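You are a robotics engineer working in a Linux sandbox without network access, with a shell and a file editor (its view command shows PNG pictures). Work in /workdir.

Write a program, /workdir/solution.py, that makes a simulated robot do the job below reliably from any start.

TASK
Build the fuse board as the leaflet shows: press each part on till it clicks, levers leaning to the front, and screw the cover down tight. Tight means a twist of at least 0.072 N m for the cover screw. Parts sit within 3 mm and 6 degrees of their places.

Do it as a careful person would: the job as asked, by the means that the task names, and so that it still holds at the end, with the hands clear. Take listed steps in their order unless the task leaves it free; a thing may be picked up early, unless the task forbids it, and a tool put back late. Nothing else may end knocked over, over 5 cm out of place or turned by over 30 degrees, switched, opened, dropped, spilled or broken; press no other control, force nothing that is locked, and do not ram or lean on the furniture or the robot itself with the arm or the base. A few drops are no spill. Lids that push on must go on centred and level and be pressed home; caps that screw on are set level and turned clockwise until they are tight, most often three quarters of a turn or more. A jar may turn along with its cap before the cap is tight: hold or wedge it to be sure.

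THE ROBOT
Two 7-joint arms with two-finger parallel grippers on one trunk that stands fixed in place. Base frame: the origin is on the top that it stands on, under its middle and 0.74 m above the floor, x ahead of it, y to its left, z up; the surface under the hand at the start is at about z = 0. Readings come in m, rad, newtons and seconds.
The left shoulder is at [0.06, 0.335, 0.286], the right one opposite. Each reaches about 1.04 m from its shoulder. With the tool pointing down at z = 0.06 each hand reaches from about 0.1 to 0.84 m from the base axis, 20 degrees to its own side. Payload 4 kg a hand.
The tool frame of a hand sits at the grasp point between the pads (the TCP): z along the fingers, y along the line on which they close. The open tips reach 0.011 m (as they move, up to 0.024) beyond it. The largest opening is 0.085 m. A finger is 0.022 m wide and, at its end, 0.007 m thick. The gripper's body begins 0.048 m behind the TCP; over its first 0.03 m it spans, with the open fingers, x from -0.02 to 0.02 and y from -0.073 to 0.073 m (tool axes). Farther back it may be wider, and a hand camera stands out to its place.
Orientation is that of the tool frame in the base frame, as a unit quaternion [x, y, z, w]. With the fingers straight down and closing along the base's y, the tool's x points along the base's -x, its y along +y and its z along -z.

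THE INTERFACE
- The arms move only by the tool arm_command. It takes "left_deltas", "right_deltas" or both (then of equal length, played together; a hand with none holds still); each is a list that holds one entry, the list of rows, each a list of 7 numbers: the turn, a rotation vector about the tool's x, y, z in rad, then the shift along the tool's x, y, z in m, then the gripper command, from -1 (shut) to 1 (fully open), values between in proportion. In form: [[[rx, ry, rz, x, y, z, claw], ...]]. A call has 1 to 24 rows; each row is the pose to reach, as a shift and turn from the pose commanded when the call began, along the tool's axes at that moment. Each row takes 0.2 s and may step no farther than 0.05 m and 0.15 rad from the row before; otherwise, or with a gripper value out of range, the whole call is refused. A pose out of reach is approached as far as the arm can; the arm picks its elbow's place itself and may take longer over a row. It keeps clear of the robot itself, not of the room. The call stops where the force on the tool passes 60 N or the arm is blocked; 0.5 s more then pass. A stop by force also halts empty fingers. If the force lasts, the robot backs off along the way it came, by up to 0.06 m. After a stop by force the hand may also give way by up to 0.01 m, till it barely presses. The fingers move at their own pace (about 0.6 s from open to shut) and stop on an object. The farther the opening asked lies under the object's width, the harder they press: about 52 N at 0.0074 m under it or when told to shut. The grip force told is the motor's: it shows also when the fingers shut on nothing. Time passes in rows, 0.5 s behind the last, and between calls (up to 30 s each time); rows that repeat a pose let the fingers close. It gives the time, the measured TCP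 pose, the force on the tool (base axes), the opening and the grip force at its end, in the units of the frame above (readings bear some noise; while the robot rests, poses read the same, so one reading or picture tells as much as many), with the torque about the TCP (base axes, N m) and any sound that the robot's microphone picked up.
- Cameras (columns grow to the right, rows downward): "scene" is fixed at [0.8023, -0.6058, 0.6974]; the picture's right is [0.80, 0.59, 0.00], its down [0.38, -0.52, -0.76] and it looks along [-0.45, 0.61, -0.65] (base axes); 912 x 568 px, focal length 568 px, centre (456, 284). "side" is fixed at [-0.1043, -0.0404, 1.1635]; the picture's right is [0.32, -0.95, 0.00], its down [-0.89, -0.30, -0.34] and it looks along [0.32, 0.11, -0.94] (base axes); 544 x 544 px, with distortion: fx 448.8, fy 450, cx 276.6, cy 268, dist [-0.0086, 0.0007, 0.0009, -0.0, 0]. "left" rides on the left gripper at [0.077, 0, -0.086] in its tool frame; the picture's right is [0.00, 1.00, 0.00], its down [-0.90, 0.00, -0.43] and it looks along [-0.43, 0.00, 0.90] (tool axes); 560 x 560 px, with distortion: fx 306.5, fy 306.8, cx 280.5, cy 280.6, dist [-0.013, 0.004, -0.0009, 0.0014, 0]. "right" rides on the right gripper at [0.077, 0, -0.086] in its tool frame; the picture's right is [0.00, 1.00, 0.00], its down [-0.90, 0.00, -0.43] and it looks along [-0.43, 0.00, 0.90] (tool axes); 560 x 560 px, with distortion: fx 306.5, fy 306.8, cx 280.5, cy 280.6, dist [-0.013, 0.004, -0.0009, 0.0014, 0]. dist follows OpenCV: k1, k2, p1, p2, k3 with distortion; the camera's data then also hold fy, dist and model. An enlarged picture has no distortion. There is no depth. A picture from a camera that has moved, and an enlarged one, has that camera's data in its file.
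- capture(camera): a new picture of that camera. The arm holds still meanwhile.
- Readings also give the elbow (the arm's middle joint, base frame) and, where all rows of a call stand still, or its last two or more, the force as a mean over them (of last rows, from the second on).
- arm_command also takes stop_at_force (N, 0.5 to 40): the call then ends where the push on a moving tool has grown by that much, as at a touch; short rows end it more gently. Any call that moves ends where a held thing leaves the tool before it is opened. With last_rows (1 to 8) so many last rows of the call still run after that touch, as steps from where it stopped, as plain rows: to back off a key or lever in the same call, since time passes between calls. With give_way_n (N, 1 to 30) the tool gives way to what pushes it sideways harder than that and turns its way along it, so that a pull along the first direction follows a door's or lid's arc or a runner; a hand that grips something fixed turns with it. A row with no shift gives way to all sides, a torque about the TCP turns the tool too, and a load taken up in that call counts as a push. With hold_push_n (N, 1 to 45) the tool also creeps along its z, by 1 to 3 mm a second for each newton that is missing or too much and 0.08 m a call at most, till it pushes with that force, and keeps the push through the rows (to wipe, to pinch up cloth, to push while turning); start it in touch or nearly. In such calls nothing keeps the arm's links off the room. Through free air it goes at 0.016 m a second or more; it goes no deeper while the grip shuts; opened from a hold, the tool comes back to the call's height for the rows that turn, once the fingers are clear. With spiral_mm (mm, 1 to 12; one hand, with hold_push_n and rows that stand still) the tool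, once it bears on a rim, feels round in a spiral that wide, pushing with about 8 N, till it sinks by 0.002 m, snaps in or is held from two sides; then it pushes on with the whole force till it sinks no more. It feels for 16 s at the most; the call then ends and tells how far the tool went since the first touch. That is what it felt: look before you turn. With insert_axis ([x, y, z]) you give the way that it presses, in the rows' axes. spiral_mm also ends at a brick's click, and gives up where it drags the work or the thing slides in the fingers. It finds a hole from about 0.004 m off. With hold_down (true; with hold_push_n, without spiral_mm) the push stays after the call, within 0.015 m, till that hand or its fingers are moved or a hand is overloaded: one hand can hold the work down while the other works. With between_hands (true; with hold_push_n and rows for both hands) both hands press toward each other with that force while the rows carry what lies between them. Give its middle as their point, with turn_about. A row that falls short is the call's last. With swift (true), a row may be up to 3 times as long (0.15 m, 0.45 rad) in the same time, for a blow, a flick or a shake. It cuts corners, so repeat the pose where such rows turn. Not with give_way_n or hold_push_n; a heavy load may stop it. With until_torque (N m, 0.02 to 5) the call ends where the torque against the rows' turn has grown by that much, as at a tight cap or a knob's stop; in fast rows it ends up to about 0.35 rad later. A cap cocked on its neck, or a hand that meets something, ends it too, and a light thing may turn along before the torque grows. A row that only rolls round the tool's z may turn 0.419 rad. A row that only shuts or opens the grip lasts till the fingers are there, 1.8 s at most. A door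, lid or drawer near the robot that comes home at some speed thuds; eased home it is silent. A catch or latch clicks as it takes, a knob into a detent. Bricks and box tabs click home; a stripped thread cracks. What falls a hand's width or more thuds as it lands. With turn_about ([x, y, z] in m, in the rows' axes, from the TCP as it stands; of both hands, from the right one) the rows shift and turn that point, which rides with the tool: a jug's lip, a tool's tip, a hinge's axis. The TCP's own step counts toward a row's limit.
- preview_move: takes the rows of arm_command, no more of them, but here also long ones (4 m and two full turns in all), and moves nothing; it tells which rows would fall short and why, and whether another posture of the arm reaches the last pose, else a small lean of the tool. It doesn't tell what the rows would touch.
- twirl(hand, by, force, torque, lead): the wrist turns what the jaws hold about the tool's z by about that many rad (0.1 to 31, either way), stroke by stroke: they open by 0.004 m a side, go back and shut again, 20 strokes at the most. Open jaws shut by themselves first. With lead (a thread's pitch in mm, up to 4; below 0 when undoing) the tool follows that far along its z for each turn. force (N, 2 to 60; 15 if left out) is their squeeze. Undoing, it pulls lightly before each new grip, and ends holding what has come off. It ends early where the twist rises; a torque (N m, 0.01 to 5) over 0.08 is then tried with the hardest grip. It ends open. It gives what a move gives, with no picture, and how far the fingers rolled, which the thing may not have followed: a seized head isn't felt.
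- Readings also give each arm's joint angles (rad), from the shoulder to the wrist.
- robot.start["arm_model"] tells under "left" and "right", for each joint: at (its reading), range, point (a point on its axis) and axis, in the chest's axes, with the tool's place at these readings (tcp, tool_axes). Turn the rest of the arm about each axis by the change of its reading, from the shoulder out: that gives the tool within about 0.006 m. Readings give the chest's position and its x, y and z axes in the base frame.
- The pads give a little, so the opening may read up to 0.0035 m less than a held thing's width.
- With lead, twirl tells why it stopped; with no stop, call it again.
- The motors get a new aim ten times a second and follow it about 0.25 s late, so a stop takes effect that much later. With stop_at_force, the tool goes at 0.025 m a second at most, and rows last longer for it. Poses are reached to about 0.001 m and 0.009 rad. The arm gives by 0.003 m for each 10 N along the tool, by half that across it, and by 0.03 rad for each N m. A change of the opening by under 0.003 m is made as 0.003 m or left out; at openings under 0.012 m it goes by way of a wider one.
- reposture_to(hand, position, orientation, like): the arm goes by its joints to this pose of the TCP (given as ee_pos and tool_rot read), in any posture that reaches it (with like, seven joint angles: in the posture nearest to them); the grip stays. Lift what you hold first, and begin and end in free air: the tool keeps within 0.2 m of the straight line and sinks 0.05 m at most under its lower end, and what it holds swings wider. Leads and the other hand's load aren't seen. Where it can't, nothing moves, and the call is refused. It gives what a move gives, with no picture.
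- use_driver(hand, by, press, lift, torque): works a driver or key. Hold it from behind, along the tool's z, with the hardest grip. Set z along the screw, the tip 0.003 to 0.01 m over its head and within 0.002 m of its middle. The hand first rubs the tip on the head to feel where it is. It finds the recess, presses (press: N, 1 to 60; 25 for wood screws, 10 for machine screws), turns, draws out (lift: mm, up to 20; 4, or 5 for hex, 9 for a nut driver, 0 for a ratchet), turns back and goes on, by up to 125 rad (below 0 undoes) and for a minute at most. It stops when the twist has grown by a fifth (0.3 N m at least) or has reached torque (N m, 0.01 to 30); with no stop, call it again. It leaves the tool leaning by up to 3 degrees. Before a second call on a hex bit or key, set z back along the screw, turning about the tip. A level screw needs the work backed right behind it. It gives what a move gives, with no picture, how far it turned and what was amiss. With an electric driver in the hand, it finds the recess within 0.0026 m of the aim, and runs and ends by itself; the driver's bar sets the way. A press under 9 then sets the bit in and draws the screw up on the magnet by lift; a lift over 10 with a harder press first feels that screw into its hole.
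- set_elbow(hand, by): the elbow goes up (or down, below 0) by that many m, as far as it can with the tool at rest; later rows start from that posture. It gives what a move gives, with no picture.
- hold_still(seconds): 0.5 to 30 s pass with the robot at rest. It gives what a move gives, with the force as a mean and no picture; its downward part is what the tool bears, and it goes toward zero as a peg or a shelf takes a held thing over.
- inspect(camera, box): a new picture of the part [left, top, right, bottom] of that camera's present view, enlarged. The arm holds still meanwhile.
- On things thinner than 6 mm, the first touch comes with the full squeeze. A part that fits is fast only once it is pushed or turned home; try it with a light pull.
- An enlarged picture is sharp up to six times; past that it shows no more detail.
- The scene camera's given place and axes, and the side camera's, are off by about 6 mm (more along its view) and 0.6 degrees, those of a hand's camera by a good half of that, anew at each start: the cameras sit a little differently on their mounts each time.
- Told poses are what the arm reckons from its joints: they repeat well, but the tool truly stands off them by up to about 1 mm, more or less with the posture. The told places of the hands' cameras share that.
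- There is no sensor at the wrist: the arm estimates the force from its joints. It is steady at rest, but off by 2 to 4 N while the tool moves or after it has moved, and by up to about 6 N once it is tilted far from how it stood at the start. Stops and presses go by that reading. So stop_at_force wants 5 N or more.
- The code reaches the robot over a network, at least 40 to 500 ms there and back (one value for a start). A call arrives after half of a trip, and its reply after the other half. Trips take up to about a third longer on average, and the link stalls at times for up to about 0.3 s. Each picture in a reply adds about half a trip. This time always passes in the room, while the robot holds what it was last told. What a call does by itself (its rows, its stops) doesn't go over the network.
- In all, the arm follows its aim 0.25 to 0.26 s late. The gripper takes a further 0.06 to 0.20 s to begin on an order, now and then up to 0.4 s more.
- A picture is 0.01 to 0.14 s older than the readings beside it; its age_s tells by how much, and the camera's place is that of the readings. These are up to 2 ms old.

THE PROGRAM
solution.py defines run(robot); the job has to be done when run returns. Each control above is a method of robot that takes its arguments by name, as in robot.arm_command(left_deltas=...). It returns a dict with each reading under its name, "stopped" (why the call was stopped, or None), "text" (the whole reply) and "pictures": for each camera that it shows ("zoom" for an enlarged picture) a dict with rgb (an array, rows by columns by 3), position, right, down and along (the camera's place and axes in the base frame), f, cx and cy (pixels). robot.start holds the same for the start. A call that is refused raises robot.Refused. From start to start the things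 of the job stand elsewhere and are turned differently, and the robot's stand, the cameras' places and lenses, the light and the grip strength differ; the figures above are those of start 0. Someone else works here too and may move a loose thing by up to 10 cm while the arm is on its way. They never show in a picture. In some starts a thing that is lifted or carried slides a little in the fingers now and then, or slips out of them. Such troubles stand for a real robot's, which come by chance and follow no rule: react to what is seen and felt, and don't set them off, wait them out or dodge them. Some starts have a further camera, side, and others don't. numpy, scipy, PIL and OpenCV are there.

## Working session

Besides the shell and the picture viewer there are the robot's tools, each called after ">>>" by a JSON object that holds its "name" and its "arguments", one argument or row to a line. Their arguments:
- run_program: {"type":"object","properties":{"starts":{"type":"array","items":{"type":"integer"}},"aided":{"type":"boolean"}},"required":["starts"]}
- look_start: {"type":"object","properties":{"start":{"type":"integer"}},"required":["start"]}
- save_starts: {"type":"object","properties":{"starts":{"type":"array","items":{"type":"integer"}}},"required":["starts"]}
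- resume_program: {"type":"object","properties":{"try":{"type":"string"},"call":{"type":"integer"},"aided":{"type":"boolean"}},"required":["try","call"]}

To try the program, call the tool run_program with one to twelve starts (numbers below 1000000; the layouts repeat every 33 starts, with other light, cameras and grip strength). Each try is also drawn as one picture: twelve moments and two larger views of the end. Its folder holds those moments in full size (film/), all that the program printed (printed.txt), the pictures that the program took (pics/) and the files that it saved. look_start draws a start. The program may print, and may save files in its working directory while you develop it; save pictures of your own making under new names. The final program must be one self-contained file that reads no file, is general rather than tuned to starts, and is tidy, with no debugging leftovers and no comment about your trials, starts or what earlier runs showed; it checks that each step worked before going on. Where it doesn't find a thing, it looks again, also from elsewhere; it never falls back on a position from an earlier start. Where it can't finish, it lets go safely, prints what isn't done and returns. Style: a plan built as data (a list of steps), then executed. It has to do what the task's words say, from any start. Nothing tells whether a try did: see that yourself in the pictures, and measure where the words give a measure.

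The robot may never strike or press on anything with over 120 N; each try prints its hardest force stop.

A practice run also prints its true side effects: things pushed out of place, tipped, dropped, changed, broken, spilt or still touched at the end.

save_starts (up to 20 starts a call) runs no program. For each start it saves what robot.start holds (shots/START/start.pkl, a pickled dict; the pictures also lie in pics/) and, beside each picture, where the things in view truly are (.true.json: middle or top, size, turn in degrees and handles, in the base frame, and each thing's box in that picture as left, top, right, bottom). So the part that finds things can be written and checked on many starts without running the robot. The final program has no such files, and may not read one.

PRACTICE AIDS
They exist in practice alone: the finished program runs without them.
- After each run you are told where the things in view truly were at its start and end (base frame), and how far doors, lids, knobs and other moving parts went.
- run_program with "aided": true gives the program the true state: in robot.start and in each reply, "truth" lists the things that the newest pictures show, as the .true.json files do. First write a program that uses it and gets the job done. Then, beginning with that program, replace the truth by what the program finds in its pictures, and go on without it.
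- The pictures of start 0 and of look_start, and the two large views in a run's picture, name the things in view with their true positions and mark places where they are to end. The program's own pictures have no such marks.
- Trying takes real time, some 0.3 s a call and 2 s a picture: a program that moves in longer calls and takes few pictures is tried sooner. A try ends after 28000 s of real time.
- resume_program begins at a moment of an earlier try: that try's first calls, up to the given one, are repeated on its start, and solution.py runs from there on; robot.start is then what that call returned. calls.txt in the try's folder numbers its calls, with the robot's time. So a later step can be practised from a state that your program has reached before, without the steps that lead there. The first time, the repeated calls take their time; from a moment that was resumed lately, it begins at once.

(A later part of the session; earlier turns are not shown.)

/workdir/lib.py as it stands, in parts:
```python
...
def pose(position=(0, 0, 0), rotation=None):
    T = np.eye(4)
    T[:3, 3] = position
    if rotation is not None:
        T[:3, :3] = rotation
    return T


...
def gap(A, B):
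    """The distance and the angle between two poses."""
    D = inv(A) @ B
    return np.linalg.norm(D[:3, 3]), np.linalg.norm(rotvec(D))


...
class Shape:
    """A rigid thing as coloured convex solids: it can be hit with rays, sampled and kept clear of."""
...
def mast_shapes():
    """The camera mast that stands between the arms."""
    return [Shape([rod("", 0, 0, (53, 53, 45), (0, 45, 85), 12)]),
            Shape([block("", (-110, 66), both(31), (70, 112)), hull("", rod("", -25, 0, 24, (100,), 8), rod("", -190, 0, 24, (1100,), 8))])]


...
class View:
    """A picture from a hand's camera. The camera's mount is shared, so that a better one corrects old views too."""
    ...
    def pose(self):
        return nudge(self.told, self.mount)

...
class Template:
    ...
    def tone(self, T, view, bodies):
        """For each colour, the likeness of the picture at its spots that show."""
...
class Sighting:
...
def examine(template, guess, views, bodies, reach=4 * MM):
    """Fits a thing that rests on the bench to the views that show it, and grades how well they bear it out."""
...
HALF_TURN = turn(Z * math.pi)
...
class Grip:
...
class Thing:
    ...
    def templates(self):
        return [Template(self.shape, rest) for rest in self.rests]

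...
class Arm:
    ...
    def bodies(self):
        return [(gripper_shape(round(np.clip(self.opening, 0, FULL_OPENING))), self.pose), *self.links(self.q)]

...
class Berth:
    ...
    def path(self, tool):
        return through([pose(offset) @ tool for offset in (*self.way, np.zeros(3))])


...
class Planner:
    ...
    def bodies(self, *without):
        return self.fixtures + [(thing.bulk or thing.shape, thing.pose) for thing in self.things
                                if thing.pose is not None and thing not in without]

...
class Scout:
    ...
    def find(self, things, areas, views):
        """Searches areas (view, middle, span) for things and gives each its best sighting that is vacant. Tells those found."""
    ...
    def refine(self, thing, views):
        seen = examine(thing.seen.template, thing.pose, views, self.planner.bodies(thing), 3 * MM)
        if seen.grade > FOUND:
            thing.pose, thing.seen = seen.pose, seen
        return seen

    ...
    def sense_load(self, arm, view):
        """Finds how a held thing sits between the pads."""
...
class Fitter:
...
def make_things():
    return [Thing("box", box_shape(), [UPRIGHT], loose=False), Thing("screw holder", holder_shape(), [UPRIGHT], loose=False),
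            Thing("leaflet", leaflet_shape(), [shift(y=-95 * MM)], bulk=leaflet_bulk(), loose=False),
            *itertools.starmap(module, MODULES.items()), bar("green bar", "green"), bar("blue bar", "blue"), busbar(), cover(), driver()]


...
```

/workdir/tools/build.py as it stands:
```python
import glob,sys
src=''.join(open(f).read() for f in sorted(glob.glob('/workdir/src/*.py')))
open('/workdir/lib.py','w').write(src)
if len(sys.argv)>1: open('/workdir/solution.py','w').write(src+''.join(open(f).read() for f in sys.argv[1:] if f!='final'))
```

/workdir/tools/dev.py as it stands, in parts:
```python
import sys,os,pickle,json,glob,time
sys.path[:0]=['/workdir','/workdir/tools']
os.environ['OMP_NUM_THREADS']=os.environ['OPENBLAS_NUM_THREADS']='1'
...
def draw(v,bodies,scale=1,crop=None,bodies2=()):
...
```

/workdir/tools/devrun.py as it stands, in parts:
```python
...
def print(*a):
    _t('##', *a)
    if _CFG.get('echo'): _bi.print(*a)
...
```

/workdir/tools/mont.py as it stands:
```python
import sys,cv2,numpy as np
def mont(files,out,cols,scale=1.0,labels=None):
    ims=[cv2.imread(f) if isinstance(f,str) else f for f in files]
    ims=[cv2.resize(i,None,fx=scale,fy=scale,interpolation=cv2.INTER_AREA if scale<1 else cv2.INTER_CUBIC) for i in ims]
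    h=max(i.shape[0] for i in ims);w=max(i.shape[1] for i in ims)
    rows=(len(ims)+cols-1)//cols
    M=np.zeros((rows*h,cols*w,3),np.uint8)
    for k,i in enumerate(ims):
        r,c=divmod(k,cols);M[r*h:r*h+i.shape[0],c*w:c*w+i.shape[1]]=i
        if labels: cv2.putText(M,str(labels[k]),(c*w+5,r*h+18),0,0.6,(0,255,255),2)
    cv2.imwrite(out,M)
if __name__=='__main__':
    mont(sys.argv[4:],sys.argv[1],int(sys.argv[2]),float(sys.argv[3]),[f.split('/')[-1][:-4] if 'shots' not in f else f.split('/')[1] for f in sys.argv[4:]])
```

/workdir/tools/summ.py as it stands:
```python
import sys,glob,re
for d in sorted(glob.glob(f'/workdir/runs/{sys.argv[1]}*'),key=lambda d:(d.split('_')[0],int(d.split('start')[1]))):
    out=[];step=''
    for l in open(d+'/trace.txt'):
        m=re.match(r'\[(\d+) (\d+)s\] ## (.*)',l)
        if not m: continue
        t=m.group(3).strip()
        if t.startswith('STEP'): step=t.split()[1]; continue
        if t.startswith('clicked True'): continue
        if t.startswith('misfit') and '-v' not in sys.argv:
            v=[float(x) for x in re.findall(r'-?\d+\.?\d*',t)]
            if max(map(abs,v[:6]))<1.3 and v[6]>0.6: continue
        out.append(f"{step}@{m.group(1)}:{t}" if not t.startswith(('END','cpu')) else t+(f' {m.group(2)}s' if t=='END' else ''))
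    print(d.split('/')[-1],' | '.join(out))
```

>>> {"name": "run_program", "arguments": {
  "starts": [0,1,2,4,6,10,13,14],
  "aided": true
}}

```text
start 0: the program ran to its end; ended at 391 s after 170 calls; force stops 0; side effects: none; picture: runs/022_start0/film.png
truly, at the start (base frame, m): fuse board cover middle [0.384, 0.505, 0.025], turned 88.0 degrees; blank module middle [0.442, -0.008, 0.036], turned -65.0 degrees; green breaker middle [0.142, -0.018, 0.041], turned -115.0 degrees; yellow breaker middle [0.206, -0.271, 0.041], turned -95.0 degrees; grey breaker middle [0.24, -0.212, 0.041], turned -66.0 degrees; blue breaker middle [0.255, -0.07, 0.041], turned -110.0 degrees; purple breaker middle [0.279, -0.138, 0.041], turned -84.0 degrees; earth leakage trip middle [0.479, -0.109, 0.018], turned -103.0 degrees; surge module middle [0.431, -0.243, 0.037], turned -104.0 degrees; main isolator middle [0.451, -0.336, 0.018], turned -152.0 degrees; busbar middle [0.157, 0.599, 0.01], turned -113.0 degrees; green terminal bar middle [0.267, -0.368, 0.008], turned -2.0 degrees; blue terminal bar middle [0.016, -0.146, 0.008], turned -44.0 degrees; cover screw middle [0.225, 0.442, 0.016], turned -90.0 degrees; cover screw middle [0.225, 0.398, 0.016], turned -90.0 degrees; green screwdriver middle [0.478, 0.198, 0.015], turned -91.0 degrees
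truly, at the end (base frame, m): fuse board cover middle [0.384, 0.505, 0.025], turned 88.0 degrees; blank module middle [0.442, -0.008, 0.036], turned -65.0 degrees; green breaker middle [0.142, -0.018, 0.041], turned -115.0 degrees; yellow breaker middle [0.206, -0.271, 0.041], turned -95.0 degrees; grey breaker middle [0.24, -0.212, 0.041], turned -66.0 degrees; blue breaker middle [0.255, -0.07, 0.041], turned -110.0 degrees; purple breaker middle [0.279, -0.138, 0.041], turned -84.0 degrees; earth leakage trip middle [0.479, -0.109, 0.018], turned -103.0 degrees; surge module middle [0.306, 0.132, 0.046], turned -90.0 degrees; main isolator middle [0.306, 0.105, 0.05], turned -90.0 degrees; busbar middle [0.157, 0.599, 0.01], turned -113.0 degrees; green terminal bar middle [0.381, 0.243, 0.043], turned 90.0 degrees; blue terminal bar middle [0.381, 0.127, 0.043], turned 90.0 degrees; green screwdriver middle [0.478, 0.198, 0.015], turned -91.0 degrees; leaflet middle [0.635, 0.287, 0.133], turned -97.0 degrees
STUCK it went wrong too often

start 1: the program ran to its end; ended at 520 s after 244 calls; force stops 0; side effects: none; picture: runs/022_start1/film.png
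truly, at the start (base frame, m): fuse board cover middle [0.362, 0.391, 0.025], turned -90.0 degrees; blank module middle [0.341, -0.151, 0.036], turned -87.0 degrees; green breaker middle [0.128, -0.168, 0.041], turned -99.0 degrees; yellow breaker middle [0.283, -0.331, 0.041], turned -109.0 degrees; grey breaker middle [0.125, -0.235, 0.041], turned -99.0 degrees; blue breaker middle [0.2, -0.111, 0.041], turned -71.0 degrees; purple breaker middle [0.229, -0.208, 0.041], turned -120.0 degrees; earth leakage trip middle [0.219, -0.421, 0.018], turned -146.0 degrees; surge module middle [0.372, -0.282, 0.037], turned -86.0 degrees; main isolator middle [0.455, -0.198, 0.018], turned -32.0 degrees; busbar middle [0.098, 0.208, 0.01], turned 40.0 degrees; green terminal bar middle [0.607, -0.187, 0.008], turned -53.0 degrees; blue terminal bar middle [0.141, 0.013, 0.008], turned 5.0 degrees; cover screw middle [0.225, 0.342, 0.016], turned -90.0 degrees; cover screw middle [0.225, 0.298, 0.016], turned -90.0 degrees; leaflet middle [0.65, 0.093, 0.133], turned -91.0 degrees
truly, at the end (base frame, m): fuse board cover middle [0.362, 0.391, 0.025], turned -90.0 degrees; blank module middle [0.341, -0.151, 0.036], turned -87.0 degrees; green breaker middle [0.128, -0.168, 0.041], turned -99.0 degrees; yellow breaker middle [0.283, -0.331, 0.041], turned -109.0 degrees; grey breaker middle [0.125, -0.235, 0.041], turned -99.0 degrees; blue breaker middle [0.2, -0.111, 0.041], turned -71.0 degrees; purple breaker middle [0.229, -0.208, 0.041], turned -120.0 degrees; earth leakage trip middle [0.219, -0.421, 0.018], turned -146.0 degrees; surge module middle [0.306, 0.032, 0.046], turned -90.0 degrees; main isolator middle [0.306, 0.004, 0.05], turned -90.0 degrees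; busbar middle [0.098, 0.208, 0.01], turned 40.0 degrees; green terminal bar middle [0.381, 0.143, 0.043], turned 90.0 degrees; blue terminal bar middle [0.382, 0.027, 0.044], turned 90.0 degrees; cover screw middle [0.225, 0.342, 0.016], turned -90.0 degrees; cover screw middle [0.225, 0.298, 0.016], turned -90.0 degrees
STUCK it went wrong too often

start 2: the program ran to its end; ended at 592 s after 274 calls; force stops 0; side effects: none; picture: runs/022_start2/film.png
truly, at the start (base frame, m): fuse board cover middle [0.412, 0.334, 0.025], turned -92.0 degrees; blank module middle [0.375, -0.196, 0.036], turned -75.0 degrees; green breaker middle [0.233, -0.275, 0.041], turned -100.0 degrees; yellow breaker middle [0.198, -0.434, 0.041], turned -94.0 degrees; grey breaker middle [0.213, -0.375, 0.041], turned -101.0 degrees; blue breaker middle [0.242, -0.199, 0.041], turned -108.0 degrees; purple breaker middle [0.188, -0.325, 0.041], turned -103.0 degrees; earth leakage trip middle [0.279, -0.537, 0.018], turned -151.0 degrees; surge module middle [0.348, -0.389, 0.037], turned -57.0 degrees; main isolator middle [0.089, -0.132, 0.018], turned -78.0 degrees; busbar middle [0.107, 0.158, 0.01], turned 146.0 degrees; green terminal bar middle [0.644, -0.378, 0.008], turned 103.0 degrees; blue terminal bar middle [0.542, -0.357, 0.008], turned -10.0 degrees; leaflet middle [0.654, -0.06, 0.133], turned -92.0 degrees; green screwdriver middle [0.49, -0.024, 0.015], turned -101.0 degrees
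truly, at the end (base frame, m): fuse board cover middle [0.412, 0.334, 0.025], turned -92.0 degrees; blank module middle [0.375, -0.196, 0.036], turned -75.0 degrees; green breaker middle [0.233, -0.275, 0.041], turned -100.0 degrees; yellow breaker middle [0.198, -0.434, 0.041], turned -94.0 degrees; grey breaker middle [0.213, -0.375, 0.041], turned -101.0 degrees; blue breaker middle [0.242, -0.199, 0.041], turned -108.0 degrees; purple breaker middle [0.188, -0.325, 0.041], turned -103.0 degrees; earth leakage trip middle [0.272, -0.536, 0.018], turned -156.0 degrees; surge module middle [0.306, -0.069, 0.046], turned -90.0 degrees; main isolator middle [0.306, -0.096, 0.05], turned -90.0 degrees; busbar middle [0.107, 0.158, 0.01], turned 146.0 degrees; green terminal bar middle [0.381, 0.043, 0.043], turned -90.0 degrees; blue terminal bar middle [0.382, -0.077, 0.046], turned -90.0 degrees; cover screw middle [0.226, 0.242, 0.016], turned -90.0 degrees; cover screw middle [0.226, 0.198, 0.016], turned -90.0 degrees
STUCK it went wrong too often

start 4: the program ran to its end; ended at 1034 s after 525 calls; force stops 0; side effects: cu ring is still touched; picture: runs/022_start4/film.png
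truly, at the start (base frame, m): fuse board cover middle [0.394, 0.519, 0.025], turned -83.0 degrees; blank module middle [0.457, 0.025, 0.036], turned -74.0 degrees; green breaker middle [0.128, -0.06, 0.041], turned -110.0 degrees; yellow breaker middle [0.141, -0.256, 0.041], turned -100.0 degrees; grey breaker middle [0.281, -0.232, 0.041], turned -107.0 degrees; blue breaker middle [0.251, -0.06, 0.041], turned -76.0 degrees; purple breaker middle [0.157, -0.144, 0.041], turned -91.0 degrees; earth leakage trip middle [0.013, -0.152, 0.018], turned 71.0 degrees; surge module middle [0.349, -0.182, 0.037], turned -84.0 degrees; main isolator middle [0.364, -0.035, 0.018], turned -157.0 degrees; busbar middle [0.12, 0.44, 0.01], turned 68.0 degrees; green terminal bar middle [0.419, -0.258, 0.008], turned 169.0 degrees; blue terminal bar middle [0.561, -0.143, 0.008], turned 59.0 degrees; green screwdriver middle [0.466, 0.236, 0.015], turned -95.0 degrees; leaflet middle [0.629, 0.134, 0.133], turned -91.0 degrees
truly, at the end (base frame, m): fuse board cover middle [0.394, 0.519, 0.025], turned -83.0 degrees; blank module middle [0.569, -0.154, 0.036], turned 119.0 degrees; green breaker middle [0.128, -0.06, 0.041], turned -110.0 degrees; yellow breaker middle [0.141, -0.256, 0.041], turned -100.0 degrees; grey breaker middle [0.281, -0.232, 0.041], turned -107.0 degrees; blue breaker middle [0.305, 0.205, 0.142], turned -90.0 degrees; purple breaker middle [0.306, 0.189, 0.05], turned -90.0 degrees; earth leakage trip middle [0.306, 0.159, 0.05], turned -90.0 degrees; surge module middle [0.305, 0.132, 0.046], turned -90.0 degrees; main isolator middle [0.306, 0.105, 0.05], turned -90.0 degrees; busbar middle [0.12, 0.44, 0.01], turned 68.0 degrees; green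 terminal bar middle [0.381, 0.243, 0.043], turned -90.0 degrees; blue terminal bar middle [0.381, 0.133, 0.046], turned 90.0 degrees; green screwdriver middle [0.466, 0.236, 0.015], turned -95.0 degrees; leaflet middle [0.629, 0.134, 0.133], turned -91.0 degrees
STUCK it went wrong too often

start 6: the program ran to its end; ended at 198 s after 73 calls; force stops 0; side effects: cu earth is still touched; picture: runs/022_start6/film.png
truly, at the start (base frame, m): fuse board cover middle [0.383, 0.41, 0.025], turned -89.0 degrees; blank module middle [0.335, -0.156, 0.036], turned -97.0 degrees; green breaker middle [0.219, -0.17, 0.041], turned -86.0 degrees; yellow breaker middle [0.184, -0.35, 0.041], turned -87.0 degrees; grey breaker middle [0.248, -0.28, 0.041], turned -115.0 degrees; blue breaker middle [0.146, -0.063, 0.041], turned -92.0 degrees; purple breaker middle [0.234, -0.21, 0.041], turned -93.0 degrees; earth leakage trip middle [0.48, -0.271, 0.018], turned -49.0 degrees; surge module middle [0.367, -0.268, 0.037], turned -99.0 degrees; main isolator middle [0.12, 0.011, 0.018], turned 137.0 degrees; busbar middle [0.215, 0.445, 0.01], turned 122.0 degrees; green terminal bar middle [0.091, -0.233, 0.008], turned 139.0 degrees; blue terminal bar middle [0.368, -0.415, 0.008], turned -60.0 degrees; cover screw middle [0.225, 0.342, 0.016], turned -90.0 degrees; cover screw middle [0.225, 0.298, 0.016], turned -90.0 degrees; leaflet middle [0.649, 0.038, 0.133], turned -89.0 degrees
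truly, at the end (base frame, m): fuse board cover middle [0.383, 0.41, 0.025], turned -89.0 degrees; blank module middle [0.335, -0.156, 0.036], turned -97.0 degrees; green breaker middle [0.219, -0.17, 0.041], turned -86.0 degrees; yellow breaker middle [0.184, -0.35, 0.041], turned -87.0 degrees; grey breaker middle [0.248, -0.28, 0.041], turned -115.0 degrees; blue breaker middle [0.146, -0.063, 0.041], turned -92.0 degrees; purple breaker middle [0.234, -0.21, 0.041], turned -93.0 degrees; earth leakage trip middle [0.48, -0.271, 0.018], turned -49.0 degrees; surge module middle [0.367, -0.268, 0.037], turned -99.0 degrees; main isolator middle [0.12, 0.011, 0.018], turned 137.0 degrees; busbar middle [0.215, 0.445, 0.01], turned 122.0 degrees; green terminal bar middle [0.381, 0.143, 0.104], turned 90.0 degrees; blue terminal bar middle [0.368, -0.415, 0.008], turned -60.0 degrees; cover screw middle [0.225, 0.342, 0.016], turned -90.0 degrees; green screwdriver middle [0.507, 0.107, 0.015], turned -95.0 degrees; leaflet middle [0.649, 0.038, 0.133], turned -89.0 degrees
STUCK there is no place to set the green bar down

start 10: the program ran to its end; ended at 154 s after 63 calls; force stops 0; side effects: cu earth is still touched; picture: runs/022_start10/film.png
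truly, at the start (base frame, m): fuse board cover middle [0.359, 0.484, 0.025], turned -93.0 degrees; blank module middle [0.294, -0.18, 0.036], turned -70.0 degrees; green breaker middle [0.133, -0.107, 0.041], turned -88.0 degrees; yellow breaker middle [0.083, -0.174, 0.041], turned -128.0 degrees; grey breaker middle [0.229, -0.263, 0.041], turned -86.0 degrees; blue breaker middle [0.238, -0.082, 0.041], turned -54.0 degrees; purple breaker middle [0.189, -0.158, 0.041], turned -104.0 degrees; earth leakage trip middle [0.193, -0.382, 0.018], turned -92.0 degrees; surge module middle [0.323, -0.301, 0.037], turned -91.0 degrees; main isolator middle [0.41, -0.139, 0.018], turned 150.0 degrees; busbar middle [0.029, 0.446, 0.01], turned -78.0 degrees; green terminal bar middle [0.478, -0.246, 0.008], turned 130.0 degrees; blue terminal bar middle [0.398, -0.044, 0.008], turned -165.0 degrees; cover screw middle [0.175, 0.392, 0.016], turned -90.0 degrees; cover screw middle [0.175, 0.348, 0.016], turned -90.0 degrees; leaflet middle [0.607, 0.121, 0.133], turned -91.0 degrees
truly, at the end (base frame, m): fuse board cover middle [0.359, 0.484, 0.025], turned -93.0 degrees; blank module middle [0.294, -0.18, 0.036], turned -70.0 degrees; green breaker middle [0.133, -0.107, 0.041], turned -88.0 degrees; yellow breaker middle [0.083, -0.174, 0.041], turned -128.0 degrees; grey breaker middle [0.229, -0.263, 0.041], turned -86.0 degrees; blue breaker middle [0.238, -0.082, 0.041], turned -54.0 degrees; purple breaker middle [0.189, -0.158, 0.041], turned -104.0 degrees; earth leakage trip middle [0.193, -0.382, 0.018], turned -92.0 degrees; surge module middle [0.323, -0.301, 0.037], turned -91.0 degrees; main isolator middle [0.41, -0.139, 0.018], turned 150.0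 degrees; busbar middle [0.029, 0.446, 0.01], turned -78.0 degrees; green terminal bar middle [0.332, 0.192, 0.104], turned -90.0 degrees; blue terminal bar middle [0.398, -0.044, 0.008], turned -165.0 degrees; cover screw middle [0.175, 0.392, 0.016], turned -90.0 degrees; cover screw middle [0.175, 0.348, 0.016], turned -90.0 degrees; green screwdriver middle [0.437, 0.104, 0.015], turned -100.0 degrees
STUCK there is no place to set the green bar down

start 13: the program ran to its end; ended at 370 s after 141 calls; force stops 0; side effects: none; picture: runs/022_start13/film.png
truly, at the start (base frame, m): fuse board cover middle [0.315, 0.588, 0.025], turned -92.0 degrees; blank module middle [0.269, -0.048, 0.036], turned -81.0 degrees; green breaker middle [0.163, -0.026, 0.041], turned -87.0 degrees; yellow breaker middle [0.104, -0.176, 0.041], turned -93.0 degrees; grey breaker middle [0.079, -0.078, 0.041], turned -66.0 degrees; blue breaker middle [0.152, 0.02, 0.041], turned -89.0 degrees; purple breaker middle [0.266, 0.041, 0.041], turned -94.0 degrees; earth leakage trip middle [0.33, -0.117, 0.041], turned -104.0 degrees; surge module middle [0.309, -0.182, 0.037], turned -90.0 degrees; main isolator middle [0.44, 0.026, 0.018], turned 103.0 degrees; busbar middle [-0.005, 0.65, 0.01], turned 90.0 degrees; green terminal bar middle [0.389, -0.295, 0.008], turned 84.0 degrees; blue terminal bar middle [0.505, -0.093, 0.008], turned -164.0 degrees; cover screw middle [0.175, 0.492, 0.016], turned -90.0 degrees; cover screw middle [0.175, 0.448, 0.016], turned -90.0 degrees; leaflet middle [0.578, 0.344, 0.133], turned -91.0 degrees
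truly, at the end (base frame, m): fuse board cover middle [0.315, 0.588, 0.025], turned -92.0 degrees; blank module middle [0.269, -0.048, 0.036], turned -81.0 degrees; green breaker middle [0.163, -0.026, 0.041], turned -87.0 degrees; yellow breaker middle [0.104, -0.176, 0.041], turned -93.0 degrees; grey breaker middle [0.079, -0.078, 0.041], turned -66.0 degrees; blue breaker middle [0.152, 0.02, 0.041], turned -89.0 degrees; purple breaker middle [0.266, 0.041, 0.041], turned -94.0 degrees; earth leakage trip middle [0.33, -0.117, 0.041], turned -104.0 degrees; surge module middle [0.309, -0.182, 0.037], turned -90.0 degrees; main isolator middle [0.44, 0.026, 0.018], turned 103.0 degrees; busbar middle [-0.005, 0.65, 0.01], turned 90.0 degrees; green terminal bar middle [0.389, -0.295, 0.008], turned 84.0 degrees; blue terminal bar middle [0.505, -0.093, 0.008], turned -164.0 degrees; cover screw middle [0.175, 0.492, 0.016], turned -90.0 degrees; cover screw middle [0.175, 0.448, 0.016], turned -90.0 degrees
STUCK the blue breaker can't be found

start 14: the program ran to its end; ended at 588 s after 379 calls; force stops 0; side effects: none; picture: runs/022_start14/film.png
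truly, at the start (base frame, m): fuse board cover middle [0.453, 0.533, 0.025], turned 9.0 degrees; blank module middle [0.398, -0.117, 0.036], turned -103.0 degrees; green breaker middle [0.231, -0.087, 0.041], turned -85.0 degrees; yellow breaker middle [0.203, -0.28, 0.041], turned -78.0 degrees; grey breaker middle [0.107, -0.058, 0.041], turned -116.0 degrees; blue breaker middle [0.273, -0.045, 0.041], turned -97.0 degrees; purple breaker middle [0.333, -0.171, 0.041], turned -78.0 degrees; earth leakage trip middle [0.399, -0.018, 0.018], turned -43.0 degrees; surge module middle [0.359, -0.23, 0.037], turned -73.0 degrees; main isolator middle [0.122, -0.189, 0.018], turned 61.0 degrees; busbar middle [0.131, 0.547, 0.01], turned 83.0 degrees; green terminal bar middle [0.487, -0.059, 0.008], turned 97.0 degrees; blue terminal bar middle [0.52, -0.175, 0.008], turned -153.0 degrees; cover screw middle [0.225, 0.442, 0.016], turned -90.0 degrees; cover screw middle [0.225, 0.398, 0.016], turned -90.0 degrees; leaflet middle [0.629, 0.185, 0.133], turned -90.0 degrees
truly, at the end (base frame, m): fuse board cover middle [0.453, 0.533, 0.025], turned 9.0 degrees; blank module middle [0.398, -0.117, 0.036], turned -103.0 degrees; green breaker middle [0.231, -0.087, 0.041], turned -85.0 degrees; yellow breaker middle [0.203, -0.28, 0.041], turned -78.0 degrees; grey breaker middle [0.107, -0.058, 0.041], turned -116.0 degrees; blue breaker middle [0.273, -0.045, 0.041], turned -97.0 degrees; purple breaker middle [0.333, -0.171, 0.041], turned -78.0 degrees; earth leakage trip middle [0.399, -0.018, 0.018], turned -43.0 degrees; surge module middle [0.359, -0.23, 0.037], turned -73.0 degrees; main isolator middle [0.122, -0.189, 0.018], turned 61.0 degrees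; busbar middle [0.131, 0.547, 0.01], turned 83.0 degrees; green terminal bar middle [0.473, -0.079, 0.008], turned 22.0 degrees; blue terminal bar middle [0.52, -0.175, 0.008], turned -153.0 degrees; green screwdriver middle [0.488, 0.154, 0.015], turned -85.0 degrees; leaflet middle [0.629, 0.185, 0.133], turned -90.0 degrees
STUCK there is no place to set the green bar down
```

```bash
cd /workdir; python tools/summ.py 022 | cut -c1-1800
```

```text
022_start0 4@138:misfit [0.1 0.7 0.5] [ 0.1 -1.4  0. ] 0.86 | 5@140:the earth leakage trip is not as it was | 5@146:the earth leakage trip is not as it was | 5@152:the earth leakage trip is not as it was | 5@158:the earth leakage trip is not as it was | 5@164:the earth leakage trip is not as it was | 5@170:the earth leakage trip is not as it was | 5@170:STUCK it went wrong too often | cpu 63 wall 478 mem 300
022_start1 1@74:misfit [1.5 0.2 1.4] [-0.3  0.4  0.2] 0.87 | 2@109:clicked False | 2@110:misfit [-0.3 -0.3  1.6] [-0.2 -0.2 -0.1] 0.8 | 4@164:the surge module met something 16 mm above its place | 4@173:the surge module met something 16 mm above its place | 4@182:the surge module met something 17 mm above its place | 5@205:the earth leakage trip is not as it was | 5@220:the earth leakage trip is not as it was | 5@226:the earth leakage trip is not as it was | 5@232:the earth leakage trip is not as it was | 5@238:the earth leakage trip is not as it was | 5@244:the earth leakage trip is not as it was | 5@244:STUCK it went wrong too often | cpu 75 wall 608 mem 300
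022_start2 0@4:arm_command was refused: row 1 steps farther than a row can; nothing moved | 2@146:arm_command was refused: row 1 steps farther than a row can; nothing moved | 2@158:clicked False | 2@159:misfit [1.4 0.3 1.9] [-0.5  0.4  0. ] 0.76 | 5@224:the earth leakage trip is not as it was | 5@234:the earth leakage trip is not as it was | 5@244:the earth leakage trip is not as it was | 5@254:the earth leakage trip is not as it was | 5@264:the earth leakage trip is not as it was | 5@274:the earth leakage trip is not as it was | 5@274:STUCK it went wrong too often | cpu 83 wall 637 mem 307
022_start4 1@98:the green bar doesn't get into a good grip | 1@148:the green bar doesn't get into a good grip | 2@258:the blue bar doesn't get into a good grip | 2@284:clicked False | 2@285:misfit [3.4 0.4 0.5] [-0.7 -1.6  0.2] 0.74 | 3@325:the isolator is not as it was | 5@397:the earth leakage trip is not as it was | 5@436:misfit [-1.7  0.1  0.1] [-0.4  0.1  0.3] 0.64 | 6@478:misfit [-2.2  0.9 -0.2] [ 0.  -0.5 -0. ] 0.55 | 7@490:the blue breaker met something 75 mm above its place | 7@497:the blue breaker met something 76 mm above its place | 7@504:the blue breaker met something 76 mm above its place | 7@511:the blue breaker met something 75 mm above its place | 7@518:the blue breaker met something 75 mm above its place | 7@525:the blue breaker met something 75 mm above its place | 7@525:STUCK it went wrong too often | cpu 99 wall 1152 mem 299
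022_start6 1@46:the left arm fell short | 1@73:STUCK there is no place to set the green bar down | cpu 49 wall 309 mem 300
022_start10 1@63:STUCK there is no place to set the green bar down | cpu 44 wall 270 mem 300
022_start13 0@141:STUCK the blue breaker can't be found | cpu 61 wall 410 mem 300
022_start14 1@136:the green bar doesn't get into a good grip | 1@230:the green bar doesn't get into a good grip | 1@324:the green bar doesn't get into a good grip | 1@379:STUCK there is no place to set the green bar down | cpu 63 wall 663 mem 299
```

```bash
cd /workdir; cat > tools/tr.sh <<'E'
#!/bin/bash
# tr.sh RUN from to : trace lines for calls from..to
awk -v a=$2 -v b=$3 '{s=$1; gsub(/\[/,"",s); if (s+0>=a && s+0<=b) print}' /workdir/runs/$1/trace.txt | sed -e 's/stopped in row \([0-9]*\).*changed by as much.*/STOP\1/' -e "s/{'stop_at_force': np.float64(\([0-9.]*\))}/saf\1/" -e "s/{'stop_at_force': \([0-9.]*\)}/saf\1/" -e 's/  */ /g' -e 's/\[ /[/g' | cut -c1-${W:-170}
E
chmod +x tools/tr.sh; tools/tr.sh 022_start0 138 146; echo; tools/tr.sh 022_start2 1 5;  tools/tr.sh 022_start2 143 159; echo; tools/tr.sh 022_start10 50 63
```

```text
[138 319s] look right 32
[138 319s] box 0.88 [0.9 -0.1 -0. ] [-0.1 -0.1 0.1]
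[138 319s] ## misfit [0.1 0.7 0.5] [0.1 -1.4 0. ] 0.86
[138 319s] ## STEP 5 press on the earth leakage trip
[139 324s] r mv 13 [493.2 -141.4 82.4] F [-1.1 2.8 -2.1] op 60.1 g 0.0 q [-0.7 1.5 -1.3 1.4 0.4 1.2 1.6]
[139 324s] approach 0.1s ('right', 45, 0.36, 60)
[140 324s] look right 33
[140 324s] find 0.3s earth leakage trip:0.38@[479.1 -109.5 17.8]
[140 324s] ## the earth leakage trip is not as it was
[141 326s] l mv 2 [622. 448.3 535. ] F [0.6 -0.3 0.6] op 44.9 g 0.0
[142 328s] r mv 2 [493.2 -141.4 82.3] F [-0.9 2.7 -2.1] op 60.1 g 0.1
[143 332s] r mv 14 [456.8 -126.9 127. ] F [2. 2.2 -2.4] op 60.1 g 0.1 q [-0.5 1.2 -1. 1.5 -0. 1.2 0.5]
[144 335s] r mv 11 [477.1 -134.9 138.4] F [0.8 2.6 -3.5] op 60.1 g 0.0 q [-0.3 0.9 -0.6 1.5 -0.4 1.2 -0.7]
[145 338s] r mv 7 [493. -139.9 84.9] F [0.5 1.8 -1.2] op 60.1 g 0.1 q [-0.3 1. -0.4 1.6 -0.4 1. -0.9]
[145 338s] approach 0.3s ('right', 45, 0.81, 45)
[146 338s] look right 34
[146 338s] find 0.3s earth leakage trip:0.54@[479.7 -109.8 17.8]
[146 338s] ## the earth leakage trip is not as it was

[1 2s] l mv 5 [454.7 -61.2 449.5] F [0. 1. -0.1] op 85.1 g 0.0
[2 4s] r mv 8 [425.8 -643. 449.6] F [-0.3 1. 0.1] op 85.1 g 0.1 q [-0.5 0.4 0.4 0.8 -0.2 1.9 -2.3]
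[3 5s] l mv 11 [454.9 -61.2 449.3] F [0.1 1. -0.1] op 85.1 g 0.1 q [0.8 0.7 0.2 0.4 -0.2 2.1 2.4] left hand out of reach, approached as far as the arm can: row 1 (row 1: 
[4 5s] ## arm_command was refused: row 1 steps farther than a row can; nothing moved
[5 6s] l mv 2 [454.9 -61.2 449.3] F [0.1 1.1 -0.2] op 85.1 g 0.0
[143 320s] r mv 5 [521.7 -208.1 261.7] F [-0.4 3.6 -1.8] op 44.8 g 0.0
[144 323s] r mv 11 [622.5 -447.8 535.8] F [0.2 -0.5 0.1] op 44.8 g 0.0 q [-0.2 0.2 -0. 1. 0. 1.3 0. ]
[145 326s] l mv 11 [396.9 -90.2 135.3] F [-0.8 0.3 0. ] op 16.0 g 69.0 q [0.8 0.8 -0.5 1.3 0.6 1.3 0.4]
[146 326s] ## arm_command was refused: row 1 steps farther than a row can; nothing moved
[147 327s] l mv 2 [396.8 -90.5 136.2] F [-1.6 0. -0.9] op 16.0 g 68.6
[148 328s] r mv 2 [622.3 -447.6 535.5] F [0.3 -0.6 0.1] op 44.8 g 0.0
[149 330s] l mv 4 [381.7 -81.2 124.3] F [1.1 -0.6 0.7] op 16.0 g 68.9
[150 330s] look left 34
[150 330s] in hand 0.0s blue bar support 0.74 [-5.2 0.3 -3.4] [0.4 -1.9 0.7]
[150 330s] box 0.55 [0.8 0.6 -0.3] [-0. -0. 0.4]
[151 332s] l mv 1 [382.3 -85.8 128.7] F [-0.3 -0.1 -0.8] op 16.0 g 69.1
[152 335s] l mv 13 saf9 [381.9 -86.4 78.6] F [-1.6 -0.3 1.3] op 16.0 g 68.7
[153 336s] l mv 5 saf7 [382. -86.2 73.2] F [-1.3 0.6 0.3] op 16.0 g 68.5 STOP5
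[154 339s] l mv 11 saf22.9 [382.4 -86.7 70.8] F [-1.7 1.3 1.7] op 16.0 g 68.7 STOP11
[155 343s] l mv 15 saf33.5 [382.4 -86.7 70.8] F [-0.7 0. -0.1] op 16.0 g 68.6 STOP14
[156 346s] l mv 21 saf40 [382.2 -85.3 70.7] F [-2.2 0.2 0.9] op 16.0 g 69.0 STOP16
[157 348s] l mv 2 [382.1 -85.3 70.6] F [-1.8 -0.5 -0.6] op 22.7 g 0.0
[158 349s] l mv 4 [381.8 -85.7 130. ] F [-0.4 -0.1 0.2] op 22.7 g 0.1
[158 349s] ## clicked False
[159 349s] look left 35
[159 349s] box 0.72 [1.7 0.9 -0.2] [0.1 0.3 0.1]
[159 349s] ## misfit [1.4 0.3 1.9] [-0.5 0.4 0. ] 0.76
[159 349s] ## STEP 3 press on the isolator

[50 130s] r mv 1 [450. 105.5 264.6] F [0.3 -0.9 0.9] op 25.2 g 53.8
[51 130s] look right 15
[51 130s] in hand 0.0s green bar support 0.86 [0.2 0.3 0.4] [-0.5 -0.3 -0.2]
[52 130s] look left 16
[53 131s] l mv 1 [470.1 206.6 305.9] F [-2.2 -1.4 -0.5] op 34.0 g 0.1
[54 135s] l mv 19 saf9 [442.8 151.8 262.5] F [-0.7 -2.1 0.1] op 34.0 g 0.1
[55 137s] l mv 2 [442.6 151.6 262.6] F [-1.4 -3. 0.6] op 15.9 g 53.9
[56 138s] r mv 2 [450.1 105.6 264.5] F [-0.1 -0.9 0.9] op 44.8 g 0.0
[57 140s] r mv 5 [418.3 71.3 324.2] F [-0.5 0.1 1.2] op 44.8 g 0.1
[58 142s] r mv 11 [618. -198.9 376.5] F [-0.7 0. 0.3] op 44.8 g 0.1 q [-0.3 0.4 -1. 1.4 0.7 1.1 0.2]
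[59 145s] r mv 10 [622.1 -448.5 534.8] F [-1.2 0.2 0.4] op 44.8 g 0.1 q [-0.7 0.3 -0.8 1. 0.4 1.3 -0.2]
[60 148s] r reposture_to 0 [622.4 -447.9 535.6] F [-0.9 0.1 0.5] op 44.8 g 0.1 q [-0.2 0.3 0. 1. -0. 1.3 0. ]
[61 151s] l mv 11 [378.6 170.9 182.4] F [-0.2 -1.1 -0.1] op 15.9 g 53.7 q [0.4 0.1 0.2 2.3 -0.5 0.6 -0.5]
[62 154s] l mv 9 [331.4 183.7 124.6] F [-0.6 -1.1 0.5] op 15.9 g 53.3 q [1.2 0.5 0.7 2.1 -0.1 0.8 -2. ]
[63 154s] look left 17
[63 154s] in hand 0.0s green bar support 0.76 [0.4 -1.4 1.9] [0.1 -0.1 0.2]
[63 154s] ## STUCK there is no place to set the green bar down
[63 154s] ## cpu 44 wall 270 mem 300
```

```bash
cd /workdir; cat > tools/replay.py <<'E'
from dev import *
TN={'green bar':'green terminal bar','blue bar':'blue terminal bar','isolator':'main isolator','blank':'blank module','cover':'fuse board cover','screwdriver':'green screwdriver'}
_F={}
def restore(f,S):
    for t in f.planner.things:
        t.pose,t.loose,s=S['things'].get(t.name,(None,t.loose,None))
        t.seen=s and Sighting(s[0],t.pose,t.templates[s[1]],s[2])
    for a,(m,load,grip,claw,P,q,op) in zip(f.arms,S['arms']):
        a.mount[:]=m;a.claw=claw;a.load=load and f.things[load];a.grip=grip and Grip(**grip);a.pose=P;a.q=q;a.opening=op
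    f.planner.bench=S['bench'];f.planner.fixtures[2:]=[(Shape([('',v)]),T) for v,T in S['fix']]
def fitter(run):
    if run not in _F:
        st=pickle.load(open(f'/workdir/runs/{run}/start.pkl','rb'))
        _F[run]=Fitter(type('R',(),dict(start=st)),make_things())
    return _F[run]
def state(run,k):
    f=fitter(run);restore(f,pickle.load(open(f'/workdir/runs/{run}/state{k}.pkl','rb')));return f
def at(run,n):
    f=fitter(run);D=pickle.load(open(f'/workdir/runs/{run}/views/{n:03d}.pkl','rb'));restore(f,D['state'])
    arm=f.arms[D['side']=='right'];pic=dict(D['pic'],rgb=cv2.imdecode(D['pic']['rgb'],1))
    robot=[b for a in f.arms for b in a.bodies()]+[(s,np.eye(4)) for s in mast_shapes()]
    return f,arm,View(pic,arm.mount,robot),D['truth']
def nviews(run): return len(glob.glob(f'/workdir/runs/{run}/views/*.pkl'))
def tru(T,name): 
    t=T.get(TN.get(name,name));return t and np.array(t['centre'])
def runs(p): return sorted((d.split('/')[-1] for d in glob.glob(f'/workdir/runs/{p}*')),key=lambda d:(d.split('_')[0],int(d.split('start')[1])))
E
cat > tmp/a1.py <<'E'
import sys; sys.path.insert(0,'/workdir/tools')
from replay import *
f,arm,v,T=at('022_start0',33); print(T['earth leakage trip'])
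ims=[]
for run,n in (('022_start0',33),('022_start0',34)):
    f,arm,v,T=at(run,n); t=f.things['earth leakage trip']; b=t.pose.copy()
    f.scout.find([t],[(v,t.middle,.12)],[v]); s=f.scout.refine(t,[v]); print(gap(b,t.pose),s.grade,s.shown)
    for tm in t.templates[1:]:
        for g in (b,b@HALF_TURN):
            if abs(g[2]@tm.rest[2]-1)<.1:
                s=examine(tm,g,[v],f.planner.bodies(t)); print('  ',s.grade, {k:x.mean().round(2) for k,x in tm.tone(s.pose,v,[]).items()})
    ims.append(draw(v,[(t.shape,t.pose)],2,(t.middle,280)))
cv2.imwrite('tmp/o.png',np.hstack(ims))
E
python tmp/a1.py; W=400 tools/tr.sh 022_start2 145 145
```

```text
{'name': 'earth leakage trip', 'centre': [0.479, -0.109, 0.018], 'size': [0.036, 0.082, 0.082], 'yaw': -103.0, 'tilt': 90, 'foot_top_z': [0.0, 0.036]}
(np.float64(0.00015953529367944725), np.float64(3.1415926535897936)) 0.37622057505559375 0.9375
   0.29776975623409463 {np.str_('black'): np.float32(0.0), np.str_('white'): np.float32(0.99)}
   0.37672959134275025 {np.str_('black'): np.float32(0.13), np.str_('white'): np.float32(0.98)}
(np.float64(0.0005721069646471144), np.float64(3.1415926535897936)) 0.5356870601184054 1.0
   0.5345234516999708 {np.str_('black'): np.float32(0.29), np.str_('white'): np.float32(1.0)}
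   0.38569292879762845 {np.str_('black'): np.float32(0.19), np.str_('white'): np.float32(1.0)}
[145 326s] l mv 11 [396.9 -90.2 135.3] F [-0.8 0.3 0. ] op 16.0 g 69.0 q [0.8 0.8 -0.5 1.3 0.6 1.3 0.4]
```

View /workdir/tmp/o.png

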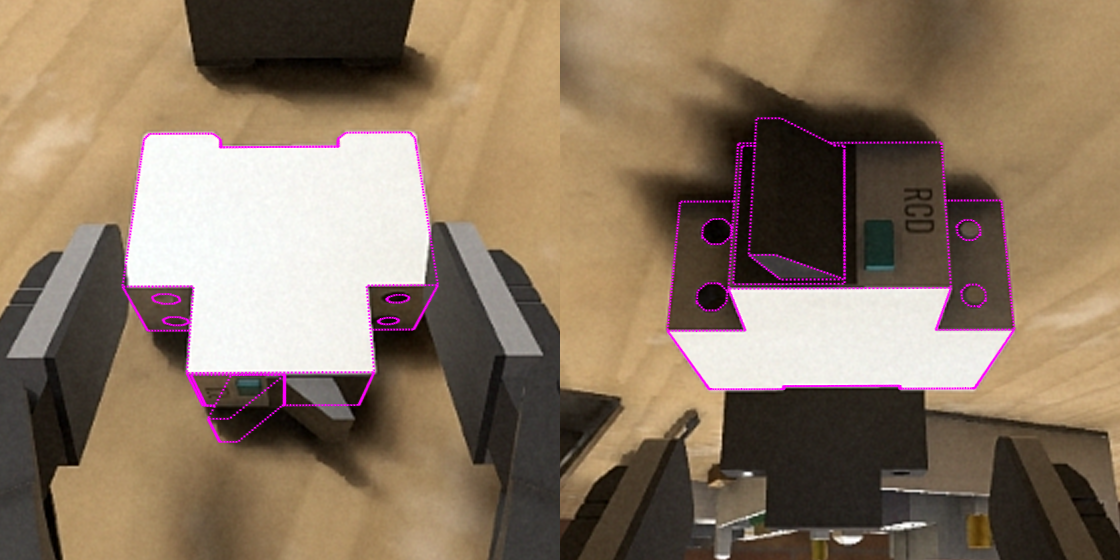

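```bash
cd /workdir; cat > tmp/a2.py <<'E'
import sys; sys.path.insert(0,'/workdir/tools')
from replay import *
np.set_printoptions(precision=1)
for run in runs(sys.argv[1]):
    rows=[]
    for n in range(nviews(run)):
        f,arm,v,T=at(run,n)
        if not arm.load: continue
        t=arm.load; c=tru(T,t.name); R=arm.pose[:3,:3]
        before=(t.middle-c)@R*1000; s=f.scout.sense_load(arm,v); after=(t.middle-c)@R*1000
        if np.abs(after).max()>float(sys.argv[2]): rows.append(f'{n} {t.name[:8]} {arm.side[0]} w{arm.grip.width} {before} {after} {s:.2f}')
    print(run,len(rows)); print('  '+'\n  '.join(rows[:8]))
E
python tmp/a2.py 022 2.0; tools/tr.sh 022_start4 462 478
```

```text
022_start0 2
  15 green ba r w25 [-0.6  0.5 -2.7] [ 0.7 -1.3 -2. ] 0.90
  20 blue bar l w25 [-1.3  0.4 -0.4] [-2.  -0.6  0.1] 0.82
022_start1 9
  15 green ba r w25 [1.1 0.5 0.6] [-2.3 -1.6  0.3] 0.84
  23 blue bar l w16 [ 1.5 -0.1  2.7] [ 0.2 -0.7  3.5] 0.68
  27 isolator r w45 [-0.4  1.   0.5] [ 2.1 -0.8  2.1] 0.77
  30 isolator r w45 [ 2.1 -0.3 -0.7] [ 2.5 -0.8  0. ] 0.72
  34 surge mo r w45 [ 3.  -0.4  1.2] [ 2.2 -0.9 -0. ] 0.87
  35 surge mo r w45 [ 1.4 -0.5 -4.4] [ 2.3 -0.7 -0.3] 0.74
  36 surge mo r w45 [ 2.2 -0.6  0.3] [ 2.1 -0.7 -0.4] 0.76
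  37 surge mo r w45 [ 2.1 -1.1 -0.8] [ 2.3 -1.1 -0.7] 0.76
022_start2 9
  25 green ba r w25 [11.4 -0.1  0.8] [ 8.8  0.4 -0.9] 0.71
  26 green ba r w25 [ 8.3  0.7 -0.6] [ 8.5 -1.3  1.5] 0.69
  28 green ba l w16 [ 8.1  0.6 -1.4] [1.4 0.3 3.4] 0.73
  31 blue bar r w25 [1.1 0.1 0.7] [ 1.   2.1 -0.4] 0.82
  32 blue bar r w25 [ 1.9  1.7 -0.5] [ 1.7 -1.5 -2.4] 0.65
  34 blue bar l w16 [-2.8 -0.7 -2.8] [-5.  -0.9  2.9] 0.74
  38 isolator l w45 [-0.3 -0.9 -1.4] [ 1.9 -0.1 -2.5] 0.78
  45 surge mo r w45 [-1.8  0.3 -0.6] [-2.1  0.7 -0.6] 0.79
022_start4 22
  21 green ba l w16 [ 0.4 -1.3  0.1] [ 0.4 -0.2  2. ] 0.83
  22 green ba l w16 [0.2 0.4 1.7] [ 0.1 -1.1  2.1] 0.79
  23 green ba l w16 [ 0.4 -1.5  2.6] [-0.  -0.1  2.6] 0.83
  31 green ba l w16 [ 0.4 -0.4  2.1] [0.4 0.4 2.1] 0.85
  33 green ba l w16 [-0.3 -0.9  0.9] [-0.2 -0.2  2.4] 0.81
  43 green ba l w16 [ 0.2 -1.4  1.6] [-0.3 -0.2  2. ] 0.84
  45 green ba l w16 [ 0.  -0.6  0.9] [0.  0.5 2.2] 0.83
  50 blue bar r w25 [-0.6 -0.8  0.1] [-0.4 -1.  -3.2] 0.74
022_start6 0
  
022_start10 1
  14 green ba r w25 [-2.1  0.  -0.3] [-2.4 -0.8 -0.6] 0.80
022_start13 0
  
022_start14 1
  98 green ba l w25 [ 24.9   3.  -56.5] [ 15.6   3.3 -74.6] 0.25
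[462 934s] r mv 1 [472.4 54.1 135.5] F [-0.9 -0.4 -1.3] op 60.4 g 0.2
[463 938s] r mv 16 saf9 [471.8 55.4 74.1] F [0.1 0.4 0.4] op 60.1 g 0.1
[464 940s] r mv 2 [471.9 55.2 74.3] F [0.1 -0.3 0.9] op 44.9 g 52.4
[465 941s] r mv 5 [471.8 54.9 134. ] F [0. -0.3 -1.4] op 44.9 g 52.6
[466 941s] look right 104
[466 941s] in hand 0.0s purple breaker support 0.65 [0.3 0.1 -0. ] [-0.4 -0.4 0.3]
[467 945s] r mv 15 [318.8 181.1 204.9] F [-0.6 -0.7 -0.9] op 44.9 g 52.3 q [1. 0.7 -0.2 1.2 0.2 1.3 0.2]
[468 947s] r mv 4 [307.2 191.6 175.2] F [-1.5 -0.2 -0.6] op 44.9 g 52.2
[469 947s] look right 105
[469 947s] in hand 1.4s purple breaker support 0.57 [-0.1 -1.4 -2.6] [-0.4 -1.1 0.4]
[469 947s] box 0.70 [0.1 0.7 -0.1] [-0. -0. -0.]
[470 950s] r mv 1 [305.9 194.9 177.6] F [-1.1 -0.2 -0.7] op 44.9 g 52.1
[471 954s] r mv 17 saf9 [306. 196.8 113. ] F [-0.7 0.4 -0.8] op 44.9 g 52.2
[472 955s] r mv 2 saf9 [306.6 194. 111. ] F [-1.5 0.9 -1.7] op 44.9 g 52.2
[473 958s] r mv 11 saf7 [305.6 193.7 90.3] F [-0.3 0.5 0.8] op 44.9 g 53.3 STOP11
[474 961s] r mv 11 saf22.5 [306.2 193.9 86.5] F [-1.2 -4.1 18.5] op 44.9 g 52.5
[475 963s] r mv 9 saf16.8 [306.2 194.9 82.8] F [-1.1 2. -6.9] op 44.9 g 51.8 heard: snap STOP9
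[476 965s] r mv 2 [306.3 194.9 82.9] F [-1.1 0. -0.6] op 52.1 g 0.0
[477 966s] r mv 4 [305. 194.2 145.4] F [-1. 0.1 -2.4] op 52.1 g 0.0
[477 966s] ## clicked True
[478 966s] look right 106
[478 966s] box 0.71 [-0.1 0.6 0. ] [-0.1 -0. -0.1]
[478 966s] ## misfit [-2.2 0.9 -0.2] [0. -0.5 -0. ] 0.55
[478 966s] ## STEP 7 press on the blue breaker
```

```bash
cd /workdir; cat > tmp/a3.py <<'E'
import sys; sys.path.insert(0,'/workdir/tools')
from replay import *
ims=[]
for a in sys.argv[1:]:
    run,n=a.split(':'); f,arm,v,T=at(run,int(n)); t=arm.load
    print(f.scout.sense_load(arm,v), arm.mount*1000)
    ims.append(draw(v,[(t.shape,t.pose)],2,(t.middle+0.0*Z,300)))
ims+=[ims[0]*0]*(len(ims)%2)
cv2.imwrite('tmp/o.png',np.vstack([np.hstack(ims[i:i+2]) for i in range(0,len(ims),2)]))
E
python tmp/a3.py 022_start4:105 022_start1:35 022_start2:34 022_start1:23
```

```text
0.5731993288741346 [ 1.88  1.02  5.81 -6.72 -5.87 -1.98]
0.7381920529895296 [ 0.81 -3.38 -2.79  0.05  4.81 -1.72]
0.7409836939317254 [ 1.44 -0.89 -5.21  4.72 -0.26  1.53]
0.6754907917359063 [-1.6  -0.72  3.08 -4.33  0.19  5.17]
```

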